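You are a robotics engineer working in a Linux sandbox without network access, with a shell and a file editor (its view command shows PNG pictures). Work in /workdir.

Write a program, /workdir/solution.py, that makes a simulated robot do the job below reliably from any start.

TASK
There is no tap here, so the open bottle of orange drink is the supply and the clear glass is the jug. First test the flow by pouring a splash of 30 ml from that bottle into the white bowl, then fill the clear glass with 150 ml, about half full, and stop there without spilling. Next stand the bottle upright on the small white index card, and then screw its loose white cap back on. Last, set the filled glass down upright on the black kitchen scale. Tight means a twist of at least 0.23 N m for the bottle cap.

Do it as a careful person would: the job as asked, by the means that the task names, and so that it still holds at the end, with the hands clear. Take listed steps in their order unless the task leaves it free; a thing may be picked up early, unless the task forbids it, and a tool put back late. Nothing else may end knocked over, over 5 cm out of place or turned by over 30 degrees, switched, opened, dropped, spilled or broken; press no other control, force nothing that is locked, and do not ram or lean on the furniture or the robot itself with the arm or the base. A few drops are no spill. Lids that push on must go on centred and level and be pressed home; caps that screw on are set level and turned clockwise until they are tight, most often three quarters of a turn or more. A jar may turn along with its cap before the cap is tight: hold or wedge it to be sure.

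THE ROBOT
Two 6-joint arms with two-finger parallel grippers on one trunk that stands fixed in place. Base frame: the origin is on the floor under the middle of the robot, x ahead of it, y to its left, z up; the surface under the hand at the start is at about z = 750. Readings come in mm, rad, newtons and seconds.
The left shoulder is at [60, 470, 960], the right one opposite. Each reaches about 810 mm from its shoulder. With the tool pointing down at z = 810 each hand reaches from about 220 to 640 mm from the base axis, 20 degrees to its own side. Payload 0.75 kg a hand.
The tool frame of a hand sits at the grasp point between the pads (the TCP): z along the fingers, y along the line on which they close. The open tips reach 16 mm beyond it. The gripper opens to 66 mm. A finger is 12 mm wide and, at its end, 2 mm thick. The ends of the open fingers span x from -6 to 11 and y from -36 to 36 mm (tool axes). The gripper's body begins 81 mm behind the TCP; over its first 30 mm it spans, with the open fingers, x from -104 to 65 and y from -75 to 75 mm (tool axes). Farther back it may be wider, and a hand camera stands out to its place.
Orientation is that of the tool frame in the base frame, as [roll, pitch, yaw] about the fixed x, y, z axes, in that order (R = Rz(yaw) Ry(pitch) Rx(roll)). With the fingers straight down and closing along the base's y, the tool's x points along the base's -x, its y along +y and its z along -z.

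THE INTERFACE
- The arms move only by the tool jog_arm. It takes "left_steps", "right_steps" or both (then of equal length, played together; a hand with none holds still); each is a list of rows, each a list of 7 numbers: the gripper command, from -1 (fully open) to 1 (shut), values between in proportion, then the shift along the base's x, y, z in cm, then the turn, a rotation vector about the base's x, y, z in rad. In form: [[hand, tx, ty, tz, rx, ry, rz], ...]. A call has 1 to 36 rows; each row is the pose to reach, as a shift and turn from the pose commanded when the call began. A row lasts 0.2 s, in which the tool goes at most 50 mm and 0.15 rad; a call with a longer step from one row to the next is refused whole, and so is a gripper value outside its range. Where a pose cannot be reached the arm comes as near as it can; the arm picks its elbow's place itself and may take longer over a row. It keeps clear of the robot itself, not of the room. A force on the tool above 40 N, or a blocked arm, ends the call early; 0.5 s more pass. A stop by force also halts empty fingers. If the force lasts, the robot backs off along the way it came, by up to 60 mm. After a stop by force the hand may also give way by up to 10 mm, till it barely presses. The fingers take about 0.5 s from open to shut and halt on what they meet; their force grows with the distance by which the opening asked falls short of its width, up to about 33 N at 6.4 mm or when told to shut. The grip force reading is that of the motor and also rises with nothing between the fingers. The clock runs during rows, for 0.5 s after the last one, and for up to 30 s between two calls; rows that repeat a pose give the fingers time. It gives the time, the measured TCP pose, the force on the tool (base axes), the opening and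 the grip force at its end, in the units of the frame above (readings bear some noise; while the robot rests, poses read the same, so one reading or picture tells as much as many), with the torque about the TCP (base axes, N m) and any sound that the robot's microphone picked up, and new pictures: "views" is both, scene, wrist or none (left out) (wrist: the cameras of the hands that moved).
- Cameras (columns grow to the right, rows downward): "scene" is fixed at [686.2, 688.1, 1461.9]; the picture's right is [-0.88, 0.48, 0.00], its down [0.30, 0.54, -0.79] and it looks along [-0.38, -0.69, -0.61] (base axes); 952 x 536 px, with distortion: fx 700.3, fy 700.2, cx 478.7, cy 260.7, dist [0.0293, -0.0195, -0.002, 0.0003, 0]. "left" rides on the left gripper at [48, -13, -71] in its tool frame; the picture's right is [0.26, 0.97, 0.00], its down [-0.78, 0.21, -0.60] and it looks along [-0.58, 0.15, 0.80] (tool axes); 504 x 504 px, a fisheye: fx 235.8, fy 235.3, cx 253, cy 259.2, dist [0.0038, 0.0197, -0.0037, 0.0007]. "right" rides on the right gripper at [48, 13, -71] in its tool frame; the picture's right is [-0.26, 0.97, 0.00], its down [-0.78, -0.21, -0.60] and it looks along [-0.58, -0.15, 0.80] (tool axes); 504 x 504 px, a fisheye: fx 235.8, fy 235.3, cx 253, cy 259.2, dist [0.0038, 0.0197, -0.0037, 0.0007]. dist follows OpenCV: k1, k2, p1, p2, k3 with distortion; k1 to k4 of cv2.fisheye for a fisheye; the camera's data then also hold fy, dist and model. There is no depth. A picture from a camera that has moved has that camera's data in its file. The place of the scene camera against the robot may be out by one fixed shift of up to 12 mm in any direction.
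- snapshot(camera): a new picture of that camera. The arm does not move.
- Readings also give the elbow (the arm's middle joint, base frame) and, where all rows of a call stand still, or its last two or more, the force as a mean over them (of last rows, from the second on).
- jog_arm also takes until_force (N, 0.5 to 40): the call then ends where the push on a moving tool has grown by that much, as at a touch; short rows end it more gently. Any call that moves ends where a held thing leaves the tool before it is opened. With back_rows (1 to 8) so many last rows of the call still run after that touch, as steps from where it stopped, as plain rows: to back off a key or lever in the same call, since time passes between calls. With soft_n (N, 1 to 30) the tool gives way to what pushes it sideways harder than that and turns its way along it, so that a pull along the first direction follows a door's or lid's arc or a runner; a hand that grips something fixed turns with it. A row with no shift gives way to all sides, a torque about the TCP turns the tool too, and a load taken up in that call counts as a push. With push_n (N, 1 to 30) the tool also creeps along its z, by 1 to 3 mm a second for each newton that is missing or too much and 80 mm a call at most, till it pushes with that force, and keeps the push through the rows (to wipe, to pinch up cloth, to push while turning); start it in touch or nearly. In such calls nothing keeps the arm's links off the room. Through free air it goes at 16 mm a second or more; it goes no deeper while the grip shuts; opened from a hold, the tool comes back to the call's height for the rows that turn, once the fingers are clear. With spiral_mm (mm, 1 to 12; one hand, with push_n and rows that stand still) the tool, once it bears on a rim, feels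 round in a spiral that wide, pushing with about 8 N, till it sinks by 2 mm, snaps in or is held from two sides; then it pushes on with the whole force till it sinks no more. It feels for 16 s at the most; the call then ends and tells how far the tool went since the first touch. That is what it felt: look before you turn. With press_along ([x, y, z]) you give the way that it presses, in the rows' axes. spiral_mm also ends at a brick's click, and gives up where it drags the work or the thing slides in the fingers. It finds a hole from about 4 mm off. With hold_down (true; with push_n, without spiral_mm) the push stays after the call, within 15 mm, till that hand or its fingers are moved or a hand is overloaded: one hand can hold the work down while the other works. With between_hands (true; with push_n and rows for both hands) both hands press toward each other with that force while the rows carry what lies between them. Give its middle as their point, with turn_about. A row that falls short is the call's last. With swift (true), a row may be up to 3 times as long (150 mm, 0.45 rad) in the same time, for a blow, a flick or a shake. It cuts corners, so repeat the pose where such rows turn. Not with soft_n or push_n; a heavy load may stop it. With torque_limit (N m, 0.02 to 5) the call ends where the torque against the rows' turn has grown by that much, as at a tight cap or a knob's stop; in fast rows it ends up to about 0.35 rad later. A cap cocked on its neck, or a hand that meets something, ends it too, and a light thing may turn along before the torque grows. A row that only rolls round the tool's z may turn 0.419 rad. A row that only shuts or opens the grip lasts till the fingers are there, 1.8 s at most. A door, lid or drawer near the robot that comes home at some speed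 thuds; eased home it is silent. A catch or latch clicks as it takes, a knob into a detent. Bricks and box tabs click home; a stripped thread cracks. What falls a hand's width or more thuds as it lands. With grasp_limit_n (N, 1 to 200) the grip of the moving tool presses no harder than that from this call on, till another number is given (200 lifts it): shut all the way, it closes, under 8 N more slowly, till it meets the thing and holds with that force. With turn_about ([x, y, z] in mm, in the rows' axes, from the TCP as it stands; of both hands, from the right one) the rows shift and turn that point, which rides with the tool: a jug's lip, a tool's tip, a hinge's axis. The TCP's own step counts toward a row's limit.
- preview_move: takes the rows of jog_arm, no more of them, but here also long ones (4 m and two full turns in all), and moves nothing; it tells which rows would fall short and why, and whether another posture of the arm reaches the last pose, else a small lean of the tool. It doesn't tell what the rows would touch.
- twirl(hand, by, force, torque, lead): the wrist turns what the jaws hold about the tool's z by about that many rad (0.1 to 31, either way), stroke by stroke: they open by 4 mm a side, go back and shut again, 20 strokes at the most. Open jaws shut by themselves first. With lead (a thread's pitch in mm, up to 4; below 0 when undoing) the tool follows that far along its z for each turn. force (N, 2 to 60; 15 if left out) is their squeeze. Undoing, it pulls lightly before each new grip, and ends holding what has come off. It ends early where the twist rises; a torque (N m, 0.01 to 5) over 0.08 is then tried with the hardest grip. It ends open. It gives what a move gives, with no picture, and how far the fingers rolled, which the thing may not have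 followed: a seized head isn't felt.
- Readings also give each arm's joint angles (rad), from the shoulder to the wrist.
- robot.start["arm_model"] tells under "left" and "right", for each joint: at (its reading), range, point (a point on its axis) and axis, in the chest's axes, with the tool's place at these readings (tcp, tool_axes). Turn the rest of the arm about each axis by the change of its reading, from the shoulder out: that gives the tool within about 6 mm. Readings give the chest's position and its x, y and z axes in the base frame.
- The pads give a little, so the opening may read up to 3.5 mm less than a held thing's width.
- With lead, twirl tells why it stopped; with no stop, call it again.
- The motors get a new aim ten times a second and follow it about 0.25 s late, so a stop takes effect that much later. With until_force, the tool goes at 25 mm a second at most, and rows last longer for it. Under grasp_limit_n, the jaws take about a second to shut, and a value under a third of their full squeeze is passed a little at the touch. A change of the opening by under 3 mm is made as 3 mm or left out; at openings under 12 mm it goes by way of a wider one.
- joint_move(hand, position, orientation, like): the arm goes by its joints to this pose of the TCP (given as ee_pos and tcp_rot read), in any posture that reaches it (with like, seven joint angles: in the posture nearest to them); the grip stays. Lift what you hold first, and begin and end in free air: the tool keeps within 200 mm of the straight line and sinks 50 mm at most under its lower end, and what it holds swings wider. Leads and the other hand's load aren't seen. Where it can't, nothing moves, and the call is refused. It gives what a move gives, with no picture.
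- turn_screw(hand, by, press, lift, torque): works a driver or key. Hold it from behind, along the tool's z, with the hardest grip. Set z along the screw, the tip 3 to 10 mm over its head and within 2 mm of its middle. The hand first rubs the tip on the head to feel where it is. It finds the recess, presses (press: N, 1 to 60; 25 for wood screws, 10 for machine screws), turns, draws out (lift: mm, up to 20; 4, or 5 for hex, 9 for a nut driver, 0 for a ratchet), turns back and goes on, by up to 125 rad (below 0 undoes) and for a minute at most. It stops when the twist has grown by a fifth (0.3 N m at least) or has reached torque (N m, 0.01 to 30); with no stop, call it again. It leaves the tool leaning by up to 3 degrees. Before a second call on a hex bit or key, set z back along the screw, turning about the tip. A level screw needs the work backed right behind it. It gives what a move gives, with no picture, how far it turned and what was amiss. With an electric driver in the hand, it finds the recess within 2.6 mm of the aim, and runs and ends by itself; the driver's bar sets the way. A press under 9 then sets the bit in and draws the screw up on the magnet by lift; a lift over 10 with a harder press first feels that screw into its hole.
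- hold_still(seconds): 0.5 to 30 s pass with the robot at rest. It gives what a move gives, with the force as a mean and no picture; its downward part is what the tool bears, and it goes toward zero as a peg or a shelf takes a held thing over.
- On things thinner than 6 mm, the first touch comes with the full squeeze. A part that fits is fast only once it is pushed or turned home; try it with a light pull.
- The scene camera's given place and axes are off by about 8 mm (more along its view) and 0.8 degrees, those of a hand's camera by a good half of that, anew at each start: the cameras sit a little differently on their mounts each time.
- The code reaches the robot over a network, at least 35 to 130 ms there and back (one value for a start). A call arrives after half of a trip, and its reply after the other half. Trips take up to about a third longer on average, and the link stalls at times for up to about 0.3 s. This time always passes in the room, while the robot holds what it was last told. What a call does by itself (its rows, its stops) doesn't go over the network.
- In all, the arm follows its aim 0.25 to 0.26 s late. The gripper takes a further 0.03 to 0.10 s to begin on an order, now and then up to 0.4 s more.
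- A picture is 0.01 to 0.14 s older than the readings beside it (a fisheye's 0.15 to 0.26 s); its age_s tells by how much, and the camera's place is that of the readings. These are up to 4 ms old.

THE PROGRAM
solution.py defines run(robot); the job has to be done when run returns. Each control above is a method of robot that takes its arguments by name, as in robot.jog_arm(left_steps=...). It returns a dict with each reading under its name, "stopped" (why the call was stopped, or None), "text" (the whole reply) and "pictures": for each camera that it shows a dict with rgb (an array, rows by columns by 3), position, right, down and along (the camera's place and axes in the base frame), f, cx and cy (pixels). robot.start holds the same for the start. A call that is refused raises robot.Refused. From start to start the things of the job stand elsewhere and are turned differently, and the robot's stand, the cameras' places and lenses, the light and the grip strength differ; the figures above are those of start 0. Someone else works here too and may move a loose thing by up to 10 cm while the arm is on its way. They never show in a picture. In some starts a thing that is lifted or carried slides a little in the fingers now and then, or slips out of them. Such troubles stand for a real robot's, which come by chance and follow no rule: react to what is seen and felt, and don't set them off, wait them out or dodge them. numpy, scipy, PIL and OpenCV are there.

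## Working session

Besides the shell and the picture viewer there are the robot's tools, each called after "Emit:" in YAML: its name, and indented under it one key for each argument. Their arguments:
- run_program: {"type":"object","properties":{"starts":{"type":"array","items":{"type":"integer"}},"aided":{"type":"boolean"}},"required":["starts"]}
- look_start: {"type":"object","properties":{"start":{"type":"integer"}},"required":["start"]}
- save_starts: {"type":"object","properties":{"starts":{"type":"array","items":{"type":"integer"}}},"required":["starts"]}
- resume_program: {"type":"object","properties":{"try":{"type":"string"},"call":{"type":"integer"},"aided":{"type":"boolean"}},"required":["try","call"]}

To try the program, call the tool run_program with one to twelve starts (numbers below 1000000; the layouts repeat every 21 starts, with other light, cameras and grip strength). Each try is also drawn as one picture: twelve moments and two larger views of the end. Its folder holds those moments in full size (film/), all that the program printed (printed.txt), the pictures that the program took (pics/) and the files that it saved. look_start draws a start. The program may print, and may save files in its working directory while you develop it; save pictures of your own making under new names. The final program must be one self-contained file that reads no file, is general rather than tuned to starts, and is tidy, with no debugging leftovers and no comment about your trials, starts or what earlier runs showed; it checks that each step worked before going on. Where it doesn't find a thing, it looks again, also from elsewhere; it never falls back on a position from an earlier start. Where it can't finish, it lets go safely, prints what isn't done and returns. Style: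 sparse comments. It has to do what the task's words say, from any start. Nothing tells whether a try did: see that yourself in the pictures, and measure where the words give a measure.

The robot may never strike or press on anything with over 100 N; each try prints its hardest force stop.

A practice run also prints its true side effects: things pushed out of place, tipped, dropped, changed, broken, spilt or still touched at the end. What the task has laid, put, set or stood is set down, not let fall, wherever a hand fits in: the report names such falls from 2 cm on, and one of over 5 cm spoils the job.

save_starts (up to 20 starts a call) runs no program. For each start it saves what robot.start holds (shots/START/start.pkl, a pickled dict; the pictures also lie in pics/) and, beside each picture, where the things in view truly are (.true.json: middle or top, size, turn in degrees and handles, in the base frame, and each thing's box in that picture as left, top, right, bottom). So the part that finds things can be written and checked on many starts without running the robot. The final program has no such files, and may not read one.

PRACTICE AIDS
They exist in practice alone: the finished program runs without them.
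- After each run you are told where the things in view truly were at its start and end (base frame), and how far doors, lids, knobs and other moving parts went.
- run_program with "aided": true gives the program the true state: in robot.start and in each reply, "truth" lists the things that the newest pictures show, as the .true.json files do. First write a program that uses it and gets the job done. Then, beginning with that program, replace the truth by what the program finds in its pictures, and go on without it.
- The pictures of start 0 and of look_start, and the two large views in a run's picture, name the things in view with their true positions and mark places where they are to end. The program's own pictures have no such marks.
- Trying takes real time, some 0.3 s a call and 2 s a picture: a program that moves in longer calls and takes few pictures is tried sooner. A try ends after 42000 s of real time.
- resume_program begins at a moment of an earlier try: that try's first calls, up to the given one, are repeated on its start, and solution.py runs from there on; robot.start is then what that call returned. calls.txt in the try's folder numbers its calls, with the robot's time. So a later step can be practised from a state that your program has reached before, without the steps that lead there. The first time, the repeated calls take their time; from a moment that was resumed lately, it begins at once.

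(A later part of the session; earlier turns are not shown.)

View /workdir/runs/042_start130/film.png

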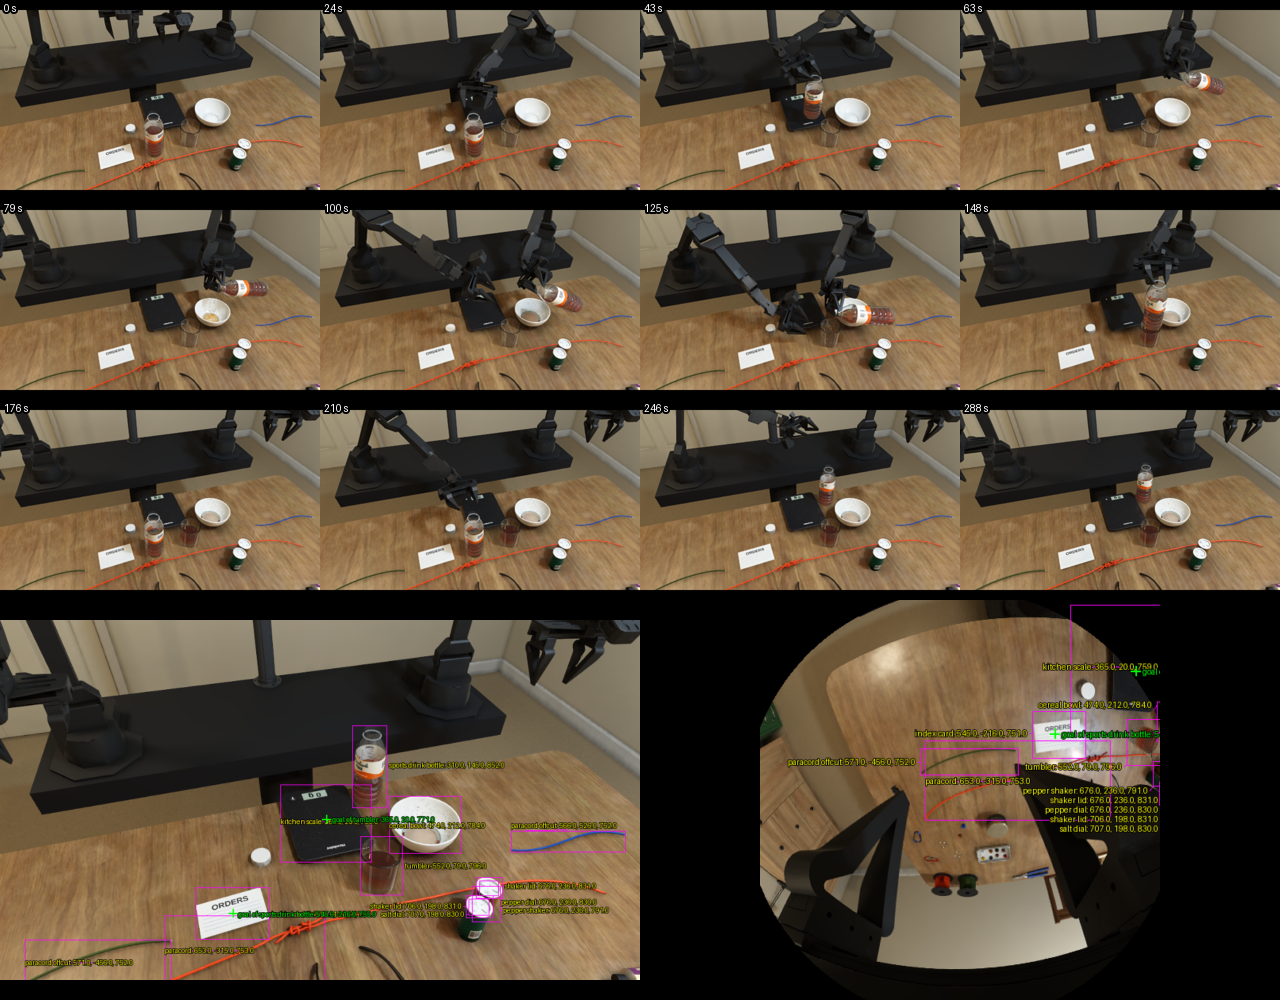

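```bash
cd /workdir; cat runs/042_start130/printed.txt; ls runs/042_start130 runs/042_start130/pics | head -120
```

```text
The bowl holds about 40 ml.
The glass holds about 160 ml.
Stopped, as the right hand cannot reach the top of the bottle. Not done: screw the cap on; set the glass on the scale
runs/042_start130:
calls.txt
film
film.png
pics
printed.txt
solution.py

runs/042_start130/pics:
000_left.json
000_left.png
000_right.json
000_right.png
000_scene.json
000_scene.png
006_left.json
006_left.png
010_left.json
010_left.png
015_left.json
015_left.png
018_left.json
018_left.png
025_left.json
025_left.png
028_left.json
028_left.png
035_left.json
035_left.png
036_left.json
036_left.png
038_left.json
038_left.png
042_left.json
042_left.png
047_left.json
047_left.png
049_left.json
049_left.png
051_left.json
051_left.png
052_left.json
052_left.png
053_left.json
053_left.png
056_left.json
056_left.png
057_left.json
057_left.png
059_left.json
059_left.png
060_left.json
060_left.png
062_left.json
062_left.png
063_left.json
063_left.png
065_left.json
065_left.png
066_left.json
066_left.png
068_left.json
068_left.png
069_left.json
069_left.png
071_left.json
071_left.png
072_left.json
072_left.png
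075_left.json
075_left.png
076_left.json
076_left.png
078_left.json
078_left.png
079_left.json
079_left.png
081_left.json
081_left.png
082_left.json
082_left.png
084_left.json
084_left.png
085_left.json
085_left.png
086_left.json
086_left.png
087_left.json
087_left.png
088_left.json
088_left.png
089_left.json
089_left.png
090_left.json
090_left.png
091_left.json
091_left.png
092_left.json
092_left.png
093_left.json
093_left.png
094_left.json
094_left.png
095_left.json
095_left.png
096_left.json
096_left.png
097_left.json
097_left.png
098_left.json
098_left.png
099_left.json
099_left.png
100_left.json
100_left.png
101_left.json
101_left.png
102_left.json
102_left.png
103_left.json
```

```bash
cd /workdir; cat src/d_job.py
```

```text
class Job:
    # Hand, its place, its yaw and pitch, and the spot on the table that it then overlooks.
    VIEWS = [('left', (400, 280, 1090), (-1.2, 1.5), (430, 230)), ('right', (360, -160, 1090), (0.8, 1.2), (440, -80)),
             ('left', (420, 170, 1090), (-1.2, 1.2), (430, 80)), ('right', (420, -240, 1090), (1.2, 1.3), (450, -170)),
             ('left', (310, 200, 1070), (-1.2, 1.35), (370, 110)), ('left', (480, 400, 1090), (-0.6, 1.5), (430, 380)),
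             ('left', (380, 200, 1090), (1.5, 1.35), (370, 450))]
    SURE = {'bottle': 0.8, 'bowl': 0.75, 'glass': 0.75, 'cap': 0.8, 'card': 0.8, 'scale': 0.7}
    BODIES = {'bottle': [(36, 150), (20, 204)], 'glass': [(40, 92)], 'bowl': [(75, 68)]}
    CARRY = TABLE + 310
    # The cap is tight at these twists (N m) once it has been turned so far; its thread ends after three quarters of a turn.
    TURNS, TWISTS = (4.4, 4.85, 5.4), (0.7, 0.4, 0.3)

    def __init__(self, robot):
        self.bot = Bot(robot)
        self.left, self.right = self.bot.left, self.bot.right
        self.eyes = {arm: Eye(arm) for arm in (self.left, self.right)}
        self.place, self.yaw = {}, {}
        self.hold = self.first_hold = None
        self.bottle, self.bottle_weight, self.most_slide = BOTTLE, 4.4, 6.5
        self.to_fill, self.short_pours = [BOWL, GLASS], 0
        self.gauges = {'bowl': BowlGauge(), 'glass': GlassGauge(self.eyes[self.right])}
        self.card_up = UP
        self.to_left = np.zeros(3)
        self.turned = 0.0

    def note(self, shape, seen):
        self.place[shape.name], self.yaw[shape.name] = seen.level, seen.yaw

    def survey(self, shapes, arms):
        """Look over the table from one place after another, until these things are found."""
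        best, used = {}, set()
        known = self.place.get(shapes[0].name)
        for name, p, angles, spot in sorted(self.VIEWS, key=lambda view: 0 if known is None else span(view[3], known)):
            arm = getattr(self.bot, name)
            wanted = [shape for shape in shapes if best.get(shape.name, 0) < self.SURE[shape.name]]
            if wanted and arm in arms:
                arm.travel(arm.inverse(np.array(p, float), tool(*angles)))
                used.add(arm)
                view = self.eyes[arm].look()
                for shape in wanted:
                    seen = view.find(shape, spot, 260)
                    if seen and seen.score > best.get(shape.name, self.SURE[shape.name] - 0.15):
                        best[shape.name] = seen.score
                        self.note(shape, seen)
        for arm in used - {arms[0]}:
            arm.park()
        for shape in shapes:
            if shape.name not in best:
                raise Trouble(f'the {shape.name} was not found')

    def sight(self, arm, shape, radius, view=None):
        """Look for a thing near its last known place."""
        seen = (view or self.eyes[arm].look()).find(shape, self.place[shape.name], radius)
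        if not seen or seen.score < self.SURE[shape.name] - 0.2:
            return None
        self.note(shape, seen)
        return seen

    def approach(self, arm, shape, pose, stations):
        """Near a thing by way of stations (so far back, so far up), looking at each.

        pose(place) gives the hand's offset from the thing and its orientation. Gives the pose and the true vertical.
        """
        for attempt in range(6):
            offset, R = pose(self.place[shape.name])
            up = UP
            for index, (back, rise) in enumerate(stations):
                expected = self.place[shape.name]
                p = expected + offset - R[:, 2] * back + UP * rise
                if index:
                    arm.line(p, tilt_to(up) @ R, within=2.5)
                else:
                    arm.travel(arm.inverse(p + UP * 30 * (attempt % 3), R))
                    start = arm.p
                seen = self.sight(arm, shape, 30 if index else 130)
                if not seen or span(seen.level, expected) > (22 if index else 45):
                    break
                up = seen.up + up * (index > 0)
                up /= np.linalg.norm(up)
            else:
                return seen.level + offset, tilt_to(up) @ R, up
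            if index:
                arm.line(start)
            if not seen:
                self.survey([shape], [arm])
        raise Trouble(f'the {shape.name} could not be approached')

    def room(self, arm, p, R, *others):
        """The gap between the hand and the nearest of these standing things."""
        return min(arm.room(p, R, self.place[name], radius, TABLE + top)
                   for name in others for radius, top in self.BODIES[name])

    def gap(self, p, radius, *others):
        """The gap between a thing carried low and the nearest of these standing things, as far as it matters."""
        return min(30, *(span(p, self.place[name]) - radius - self.BODIES[name][0][0] for name in others))

    def side_on(self, arm, place, rise=1.5, depth=9.0, askew=0.5, pitch=0.06):
        """A level hand, camera on top, with the fingertips round the bottle's axis; best turned outward by askew."""
        def pose(turn):
            R = tool(arm.bearing(place) - arm.side * turn, pitch, np.pi)
            return UP * rise - depth * R[:, 2], R

        def merit(turn):
            offset, R = pose(turn)
            gap = min(self.room(arm, place + offset - back * R[:, 2], R, 'glass', 'bowl') for back in (0, 25, 50))
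            return min(gap, 25) - 10 * abs(turn - askew) - max(arm.reach(place + offset, R) - Arm.EASY_REACH, 0)

        return pose(max(np.arange(askew / 2, 1.2, 0.05), key=merit))

    def from_above(self, arm, place, grip, others, steepest, reach, roll=0.0):
        """The steepest hand that reaches this place, clear of the standing things. grip(R) is its offset from the place."""
        def pose(angles):
            R = tool(arm.bearing(place) - arm.side * angles[0], angles[1], roll)
            return grip(R), R

        def merit(angles):
            offset, R = pose(angles)
            p = place + offset
            if not (arm.can(p, R, reach) and arm.can(p - R[:, 2] * 110, R)):
                return -1e3
            gap = min(self.room(arm, p - R[:, 2] * back, R, *others) for back in (0, 55, 110))
            return min(gap, 30) + 12 * angles[1] - 5 * abs(angles[0])

        turns = np.arange(0.4 if roll else -1.5, 1.51, 0.15)
        angles = max(((turn, pitch) for turn in turns for pitch in np.arange(steepest, 0.5, -0.07)), key=merit)
        if merit(angles) == -1e3:
            raise Trouble(f'the {arm.name} hand cannot reach {np.round(place).tolist()}')
        return pose(angles)

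    def carry(self, arm, take, use):
        """Take a thing and do something with it, gripping anew if it slides in the fingers or slips out."""
        for _ in range(14):
            try:
                try:
                    take(arm)
                    return use()
                except Slid as trouble:
                    print(f'Gripping anew, as {trouble}.')
                    self.put_back()
            except Lost as trouble:
                print(f'Looking for the {self.hold.shape.name}, as {trouble}.')
                arm.release()
                arm.line(arm.p + UP * 50)
                if span(arm.p, self.hold.origin[0]) > 60:
                    self.survey([self.hold.shape], [arm, self.left if arm is self.right else self.right])
        raise Trouble(f'gripping the {self.hold.shape.name} anew did not help')

    def set_down(self, p):
        """Lower what is held until it stands, which should be with the hand at about this place, and let go."""
        arm = self.hold.arm
        arm.held_width -= 5
        arm.line(p + UP * 14, step=14, within=3)
        if not arm.lower(p[2] - 35):
            raise Lost('nothing took the weight of the held thing')
        arm.release(arm.opening + 10)
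        if self.hold.shape is GLASS:
            arm.set_opening(30)
            arm.line(arm.p + UP * 50, step=12)
        else:
            arm.set_opening(66)
            arm.line(arm.p - arm.R[:, 2] * 70 + UP * 45)

    def put_back(self):
        hold = self.hold
        p, R = hold.origin
        hold.arm.held_width -= 5
        hold.inspect()
        if hold.shape is CAP:
            hold.arm.travel(hold.arm.inverse(p + UP * 35, R))
        else:
            if hold.shape is not GLASS:
                away = at(p + R @ hold.first - self.place['glass'], 0)
                p = p + away * max(90 / np.linalg.norm(away) - 1, 0)
            hold.arm.line(at(p, max(hold.arm.p[2], p[2] + 35)), hold.upright(R), step=20, within=6)
        self.set_down(p + UP * hold.slide)

    def take_bottle(self, arm):
        """Take the bottle by its neck and lift it off the table."""
        for _ in range(4):
            p, R, up = self.approach(arm, self.bottle, lambda place: self.side_on(arm, place), [(100, 80), (45, 5), (0, 0)])
            if np.linalg.norm(p - arm.p) > 1.5:
                arm.line(p, R, within=2)
            if 33 < arm.set_opening(0) < 43:
                hold = self.hold = Hold(self.eyes[arm], self.bottle, self.place['bottle'], up)
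                if hold.seen and hold.point[0] > -7 and 1 < hold.point[2] < 11:
                    arm.held_width, arm.load = 34.8, self.bottle_weight
                    arm.pick_up(42)
                    return self.check_bottle()
            arm.release()
            arm.line(arm.p - arm.R[:, 2] * 60)
        raise Trouble('the bottle could not be gripped')

    def check_bottle(self, slide=9.5):
        """The fingers widen toward the hand, so the lip sinks between them sooner where the neck lies deeper."""
        if self.hold.inspect():
            height, _, depth = self.hold.point
            sunk = 0.2 * (9 - depth) - height
            if sunk > slide or depth > 15:
                self.most_slide += 0.7 * (sunk < self.most_slide + 2)
                raise Slid('the bottle has slid')

    def hoist_bottle(self):
        self.hold.arm.hoist(self.CARRY, lambda p: self.gap(p, 36, 'glass', 'bowl'))
        self.check_bottle()

    def beside_glass(self, spout, place):
        """The right hand's pose in which its camera is beside the glass, as high as the drink is to rise."""
        arm = self.right
        for away in range(90, 260, 10):
            for turn in (0.3, 0.45, 0.6):
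                yaw = arm.bearing(place) + turn
                p, R = place - away * heading(yaw) - UP * 38, tool(yaw, 0.6)
                if arm.can(p, R, 535) and arm.room_to(p, R, *spout.pose(1.5, spout.over)) > 45:
                    return p, R
        raise Trouble('the glass cannot be watched')

    def overlook_glass(self, spout):
        p, R = self.beside_glass(spout, spout.place)
        if span(self.right.p, p) > 60:
            self.right.travel(self.right.inverse(p + UP * 175, R))
        return p, R

    def watch_glass(self, spout):
        """Bring the right camera down beside the glass. Gives whether the glass is still there."""
        arm = self.right
        p, R = self.overlook_glass(spout)
        for rise in (175, 135, 205):
            arm.line(p + UP * rise, R)
            seen = self.eyes[arm].look().find(GLASS, spout.place, 55)
            if seen and seen.score > 0.55:
                p, R = self.beside_glass(spout, seen.level)
                arm.line(p + UP * 62, tilt_to(seen.up) @ R, step=18)
                if arm.lower(p[2] + 10, 10):
                    break
                arm.line(p, tilt_to(seen.up) @ R, step=8, within=2.5)
                self.gauges['glass'].face(seen.level, seen.up)
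                return True
        return False

    def pour_into(self, spout):
        gauge = self.gauges[spout.shape.name]
        spout.hover()
        if spout.shape is GLASS:
            self.overlook_glass(spout)
        self.check_bottle(self.most_slide)
        for _ in range(4):
            if not spout.search(3):
                self.right.park()
                if not spout.search():
                    raise Trouble(f'the {spout.shape.name} was not found')
            found = spout.place
            watched = spout.shape is BOWL or self.watch_glass(spout)
            if watched and spout.aim() and span(spout.place, found) < 25 and gauge.ready(spout):
                amount = spout.pour(gauge)
                print(f'The {spout.shape.name} holds about {amount:.0f} ml.')
                if amount < gauge.TARGET - gauge.SLACK:
                    self.short_pours += 1
                    raise (Slid if self.short_pours < 2 else Trouble)('the bottle gave too little')
                self.left.load = self.bottle_weight = self.bottle_weight - 0.01 * gauge.TARGET
                return
            self.right.park()
        raise Trouble(f'the bottle could not be brought over the {spout.shape.name}')

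    def pour_all(self):
        self.first_hold = self.first_hold or self.hold
        self.hoist_bottle()
        for shape in list(self.to_fill):
            # With the lip sunk between the fingers, the drink would run over them or the tilted bottle lever out.
            self.check_bottle(self.most_slide)
            spout = Spout(self.hold, shape, self.place[shape.name])
            try:
                self.pour_into(spout)
                self.to_fill.remove(shape)
            finally:
                self.place[shape.name] = spout.place
                spout.straighten()
                self.right.park()
        # A bottle that slipped out and was taken up elsewhere has to come back within the right hand's reach.
        if span(self.hold.origin[0], self.right.shoulder) > 720:
            self.hold.origin, self.hold.up = self.first_hold.origin, self.first_hold.up
        self.put_back()
        if not self.sight(self.left, BOTTLE, 40):
            self.survey([BOTTLE], [self.left])

    def pour(self):
        self.right.park()
        self.survey([BOTTLE, BOWL, GLASS], [self.left, self.right])
        self.carry(self.left, self.take_bottle, self.pour_all)
        self.left.park()

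    def draw_card(self):
        """Where the left hand could not reach a bottle on the card, a fingertip draws the card a little nearer."""
        arm, far = self.right, span(self.place['card'], self.left.shoulder)

        def pose(place):
            return self.from_above(arm, place, lambda R: -R @ [11, 0, 16], ['bottle', 'glass'], 1.3, 535)

        if far > 805:
            p, R, _ = self.approach(arm, CARD, pose, [(110, 0)])
            arm.set_opening(0)
            arm.line(p + UP * 22, R, step=14, within=2.5)
            if arm.lower(p[2] - 30):
                pull = at(self.left.shoulder - p, 0) * min(far - 795, 35) / far
                arm.follow(arm.straight(arm.p + pull, arm.R, 4.0), press=3.0)
            arm.line(arm.p + UP * 50)
            arm.release()

    def spot_on_card(self):
        """The card's middle, or so far along the card that the left hand can reach the bottle to hold it."""
        shifts = sorted(((along, across, 0) for along in range(-28, 29) for across in range(-4, 5)), key=np.linalg.norm)
< truncated lines 311-353 >
...self):
        arm, hold, spot = self.right, self.hold, self.spot_on_card()
        way = [arm.p + (spot - arm.p) * u for u in np.linspace(0.3, 1, 8)]
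        if arm.burden(arm.q) > 565 or min(self.gap(p, 36, 'glass') for p in way) < 12:
            self.hoist_bottle()
        R = self.side_on(arm, at(spot, TABLE + 187))[1]
        # The loaded hand droops, which swings the bottle's foot back.
        ahead = 6 * R[:, 2]
        arm.line(at(spot + ahead - R @ hold.point, arm.p[2]), hold.upright(R, self.card_up), step=18)
        self.check_bottle()
        self.place['bottle'] = at(spot, spot[2] + 185)
        self.set_down(at(spot + ahead - R @ hold.point, hold.origin[0][2] + hold.slide))

    def cap_pitch(self):
        """The steepest pitch at which the right hand can turn the cap on the bottle."""
        arm, p = self.right, self.place['bottle'] + UP * 28
        for pitch in np.arange(np.pi / 2, 0.55, -0.05):
            R = tool(arm.bearing(p) + 0.75, pitch)
            if arm.can(p, R, 535) and arm.can(p - R[:, 2] * 50, R, 550):
                return pitch
        raise Trouble('the right hand cannot reach the top of the bottle')

    def cap_grip(self, R):
        """From the middle of the cap's top to the hand, with the fingertips 3 mm short of the cap's lower edge."""
        return at(-R @ [5, 0, 10], -12 - (R @ [11, 0, 16])[2])

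    def take_cap(self, arm):
        def pose(place):
            return self.from_above(arm, place, self.cap_grip, ['bottle', 'glass'], self.cap_pitch(), 535)

        for _ in range(4):
            p, R, up = self.approach(arm, CAP, pose, [(110, 0), (25, 10)])
            arm.line(p + UP * 8, R, step=10, within=2)
            arm.line(p, R, step=4, within=2)
            if 36 < arm.set_opening(0) < 44:
                self.hold = Hold(self.eyes[arm], CAP, self.place['cap'], up)
                arm.held_width = arm.opening
                arm.line(arm.p + UP * 25, step=8)
                return arm.line(arm.p - arm.R[:, 2] * 60)
            arm.release()
            arm.line(arm.p - arm.R[:, 2] * 60)
        raise Trouble('the cap could not be gripped')

    def hold_bottle(self):
        """The left fingertips take the bottle's shoulder; the farther it stands, the lower, where it is wider.

        Gives the place of the ring by the left arm's readings.
        """
        arm, seen_by_right = self.left, self.place['bottle']

        def pose(place):
            far = span(place, arm.shoulder)
            lower = np.clip(1.7 * (far - 806), 0, 25)
            return self.side_on(arm, place, -19 - lower, max(10, far - 789), 0.2, 0.06 + lower / 200)

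        self.place['bottle'] = seen_by_right + self.to_left
        back = max(60.0, span(self.place['bottle'], arm.shoulder) - 750)
        _, _, up = self.approach(arm, self.bottle, pose, [(back + 50, 100), (back, 35)])
        for _ in range(3):
            offset, R = pose(self.place['bottle'])
            p = self.place['bottle'] + offset
            if np.linalg.norm(p - arm.p) < 6:
                break
            (arm.stretch if arm.reach(p, R) > arm.EASY_REACH else arm.line)(p, tilt_to(up) @ R)
            self.sight(arm, self.bottle, 20)
        arm.set_opening(0)
        if not self.clamped:
            arm.release()
        ring = self.place['bottle']
        self.place['bottle'] = seen_by_right if span(ring - self.to_left, seen_by_right) < 25 else ring - self.to_left
        return ring

    @property
    def clamped(self):
        return self.left.grip > 0 and self.left.opening > 43

    def hands_off(self):
        with suppress(Trouble):
            self.right.line(self.right.p + UP * 40, within=8)
        self.right.park()
        # Open fingers would sink onto the bottle's shoulder if the arm still leaned on it.
        self.left.follow([self.left.q], learn=False, lean=-1)
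        self.left.release()
        self.left.draw_in(min(520, self.left.reach(self.left.p, self.left.R) - 40))
        self.left.park()

    def stroke_yaws(self, pitch, ring):
        """The yaws from and to which the right hand can turn the cap beside the left hand."""
        arm, p = self.right, self.place['bottle'] + UP * 28
        for least in (8, 3, -2):
            runs = [[]]
            for yaw in arm.bearing(p) + np.arange(-0.8, 1.1, 0.1):
                R = tool(yaw, pitch)
                if arm.can(p, R) and arm.room_to(ring + UP * 24 + self.cap_grip(R), R, self.left.p, self.left.R) > least:
                    runs[-1].append(yaw)
                else:
                    runs.append([])
            yaws = max(runs, key=len)
            if len(yaws) > 5:
                return yaws[-1], max(yaws[0], yaws[-1] - 1.4)
        raise Trouble('there is no room to turn the cap')

    def over_neck(self, R):
        """Bring the cap to just above the neck. Gives the place of the ring."""
        arm, hold = self.right, self.hold
        ring = self.place['bottle']
        for rise in (58, 45, 45):
            arm.line(ring + UP * rise - R @ hold.point, R, step=8, within=3)
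            view = self.eyes[arm].look()
            hold.inspect(view)
            up = arm.R @ hold.axis
            seen = hold.hidden(view, (21, 0), (21, -15)).held(NECK, ring, up, 0.01, 12)
            if seen.score > 0.4:
                ring = seen.place + (up - UP) * rise
                if rise < 50 and span(ring, hold.place) < 5:
                    break
        return ring

    def check_cap(self):
        """A cap that is pressed off its middle can turn between the pads."""
        arm, hold = self.right, self.hold
        view, up = self.eyes[arm].look(), arm.R @ hold.axis
        level = view.held(CAP, hold.place, up, 0.02)
        free = view.held(CAP, level.place, up, 0.2)
        if free.score > level.score + 0.1 and free.up @ up < np.cos(0.17):
            arm.line(arm.p + UP * 25, step=8, within=6)
            raise Slid('the cap has turned in the fingers')

    def seat_cap(self, R):
        """Hook the cap's near edge over the neck's lip, then level it: it sinks 9 mm, onto the thread."""
        arm, hold = self.right, self.hold
        arm.travel(arm.inverse(self.place['bottle'] - R @ [25, 0, 75], R))
        self.sight(arm, BOTTLE, 35)
        R = hold.upright(R)
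        up, ahead, tilted = R @ hold.axis, np.cross(R[:, 1], UP), rot(-0.08 * R[:, 1]) @ R
        highest = -np.inf
        for short, past in ((8, 3), (6, 4), (9, 2), (5, 5), (7, 3), (10, 4)):
            neck, edge = self.over_neck(R) - 15 * (up - UP), hold.point - 15 * hold.axis
            arm.line(at(neck - short * ahead - tilted @ edge, arm.p[2]), tilted, step=6, within=1.2)
            if not arm.lower(arm.p[2] - 42, 3.0):
                break
            highest = max(highest, hold.place[2])
            arm.follow(arm.straight(at(neck + past * ahead - tilted @ edge, arm.p[2]), tilted, 1.2), press=3.0)
            arm.follow(arm.straight(arm.p + (arm.R - R) @ edge + ahead - 5 * UP, R, 1.2, 0.02, edge), press=3.0, rest=3)
            arm.relax()
            self.check_cap()
            if hold.place[2] < highest - 5.5:
                self.place['cap'], self.bottle = hold.place, CAPPED
                return
            arm.line(arm.p + UP * (highest + 11 - hold.place[2]), step=6, within=4)
        raise Slid('the cap did not go onto the neck')

    def over_cap(self, R):
        """Bring the open hand to just above the cap on the bottle. Gives the middle of the cap's top."""
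        arm = self.right
        if arm.grip > 0:
            arm.relax()
            arm.release(58)
            arm.line(arm.p + UP * 18, step=10, within=6)
        for rise in (18, 18, 60, 18, 18):
            expected = self.place['cap']
            arm.line(expected + self.cap_grip(R) + UP * rise, R, within=3)
            view = self.eyes[arm].look()
            seen = view.find(CAP._replace(height=210), expected, rise + 8)
            # An open neck is as round as the cap, but dark inside.
            if seen and seen.score > 0.5 and view.whiteness(seen.place, 12) > 115:
                self.place['cap'] = seen.place
                if rise < 20 and span(seen.place, expected) < 15:
                    return seen.place
        self.bottle = BOTTLE
        raise Lost('the cap is not on the bottle')

    def twist(self):
        """The twist between cap and bottle: the mean of what the two wrists feel."""
        axis = self.right.R[:, 2]
        return float(self.right.read('wrist_torque') @ axis / axis[2] - self.left.read('wrist_torque')[2]) / 2

    def turn_cap(self, pose, stroke):
        """One stroke; near the end of the thread it goes in steps. Gives whether the cap is tight."""
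        arm, start, before = self.right, self.right.R, self.turned
        free = float(np.clip(self.TURNS[0] - before, 0.15, stroke))
        angles = np.arange(free, stroke + 0.01, 0.12) if stroke - free > 0.6 else [free]
        for last, angle in zip([0, *angles], angles):
            steps = [0, *ease(int((angle - last) / 0.06) + 1)]
            stopped = arm.follow([pose(last + (angle - last) * u) for u in steps], press=3.0, rest=2)
            self.turned = before - rotvec(arm.R @ start.T)[2]
            if stopped or not self.clamped:
                break
            if self.twist() > np.interp(self.turned, self.TURNS, self.TWISTS, left=np.inf):
                return True
        return False

    def tighten_cap(self, stroke):
        """Turn the cap stroke by stroke. The hand's error differs between the two ends of a stroke, so both are measured."""
        arm = self.right
        initial = rot_z(stroke) @ arm.R
        self.turned = 0.0
        end, top = self.over_cap(arm.R), self.over_cap(initial)
        shift, clamps = end - top, 1

        def pose(angle):
            R = rot_z(-angle) @ initial
            error = rot_z((stroke - angle) / 2) @ shift * np.sin(angle / 2) / np.sin(stroke / 2)
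            return arm.inverse(top + error + self.cap_grip(R), R)

        for _ in range(int(8 / stroke) + 4):
            if not self.clamped and clamps < 4:
                clamps += 1
                self.hands_off()
                self.hold_bottle()
                arm.travel(arm.inverse(top + self.cap_grip(initial) + UP * 60, initial))
                top = self.over_cap(initial)
            arm.line(top + self.cap_grip(initial), initial, step=6, within=2)
            if 36 < arm.set_opening(0) < 44 and self.turn_cap(pose, stroke):
                self.over_cap(arm.R)
                return
            self.place['cap'] = top
            top = self.over_cap(initial)
        raise Trouble('the cap did not get tight')

    def screw_on(self):
        arm, hold = self.right, self.hold
        pitch = np.arcsin(-hold.origin[1][2, 2])
        arm.park()
        try:
            first, last = self.stroke_yaws(pitch, self.hold_bottle())
            self.seat_cap(hold.upright(tool(last, pitch)))
            self.tighten_cap(first - last)
        finally:
            self.hands_off()

    def cap_bottle(self):
        self.carry(self.right, self.take_cap, self.screw_on)
        self.approach(self.right, CAPPED, lambda place: self.side_on(self.right, place), [(70, 45)])
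        self.mend_stand()
        self.right.park()

    def on_rim(self, place):
        """A hand that pinches the glass's wall at one side, with the fingers' lower edges clear of the rim behind."""
        def grip(R):
            slope = np.tan(np.arcsin(-R[2, 2]) - 0.35)
            depth, side = np.clip(26 * slope, 14, 27), np.sign((self.left.shoulder - place) @ R[:, 1])
            return R @ [-1, 38 * side, -16] + np.cross(UP, R[:, 1]) * (depth / slope - 9) / 2 - UP * depth

        return self.from_above(self.left, place, grip, ['bottle', 'bowl'], 1.4, 535, np.pi)

    def take_glass(self, arm):
        self.approach(arm, SCALE, lambda place: self.on_rim(place + UP * 92), [(90, 190)])
        arm.set_opening(30)
        for _ in range(4):
            p, R, up = self.approach(arm, GLASS, self.on_rim, [(90, 60), (0, 45)])
            arm.line(p + UP * 36, R, step=10, within=2.5)
            arm.line(p, R, step=8, within=2.5)
            if 1 < arm.set_opening(0) < 12:
                self.hold = Hold(self.eyes[arm], GLASS, self.place['glass'], up)
                arm.held_width, arm.load = 0.0, 4.2
                arm.pick_up(35)
                if self.hold.inspect() and self.hold.slide < 9:
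                    return
                self.put_back()
            else:
                arm.release(30)
                arm.line(arm.p + UP * 50, step=12)
        raise Trouble('the glass could not be gripped')

    def onto_scale(self):
        arm, hold = self.left, self.hold
        arm.hoist(hold.origin[0][2] + 60, lambda p: self.gap(p, 80, 'bowl', 'bottle'))
        for _ in range(3):
            scale, R = self.place['scale'], hold.origin[1]
            R = hold.upright(rot_z(arm.bearing(scale) - arm.bearing(hold.origin[0])) @ R)
            arm.line(at(scale - R @ hold.point, arm.p[2]), R, step=14, turn=0.05)
            view = hold.eye.look()
            hold.inspect(view)
            seen = hold.hidden(view, (41, 0), (37, -92)).find(SCALE, scale, 110)
            if not seen or seen.score < self.SURE['scale'] or span(seen.level, scale) < 20:
                break
            self.note(SCALE, seen)
        self.place['glass'] = hold.place
        self.set_down(at(arm.p, hold.origin[0][2] + 18 + hold.slide))

    def weigh_glass(self):
        self.survey([SCALE], [self.left, self.right])
        self.carry(self.left, self.take_glass, self.onto_scale)
        seen = self.eyes[self.left].look().find(GLASS._replace(height=110), self.place['glass'], 40)
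        self.left.park()
        if not seen or seen.score < 0.3 or span(seen.level, self.place['scale']) > 45:
            raise Trouble('the glass does not stand on the scale')

    def steps(self):
        yield 'pour 30 ml into the bowl and 150 ml into the glass', self.pour
        yield 'stand the bottle on the card', self.stand_bottle
        yield 'screw the cap on', self.cap_bottle
        yield 'set the glass on the scale', self.weigh_glass

    def give_up(self):
        """Set down what is held and take the hands away."""
        with suppress(Trouble):
            if self.hold and self.hold.arm.held_width is not None:
                self.put_back()
        for arm in (self.right, self.left):
            with suppress(Trouble):
                if arm.held_width is None:
                    arm.release()
                    arm.park()


def run(robot):
    job = Job(robot)
    steps = list(job.steps())
    for index, (_, step) in enumerate(steps):
        try:
            step()
        except Trouble as trouble:
            job.give_up()
            print(f'Stopped, as {trouble}. Not done:', '; '.join(name for name, _ in steps[index:]))
            return
    print('Done.')
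```

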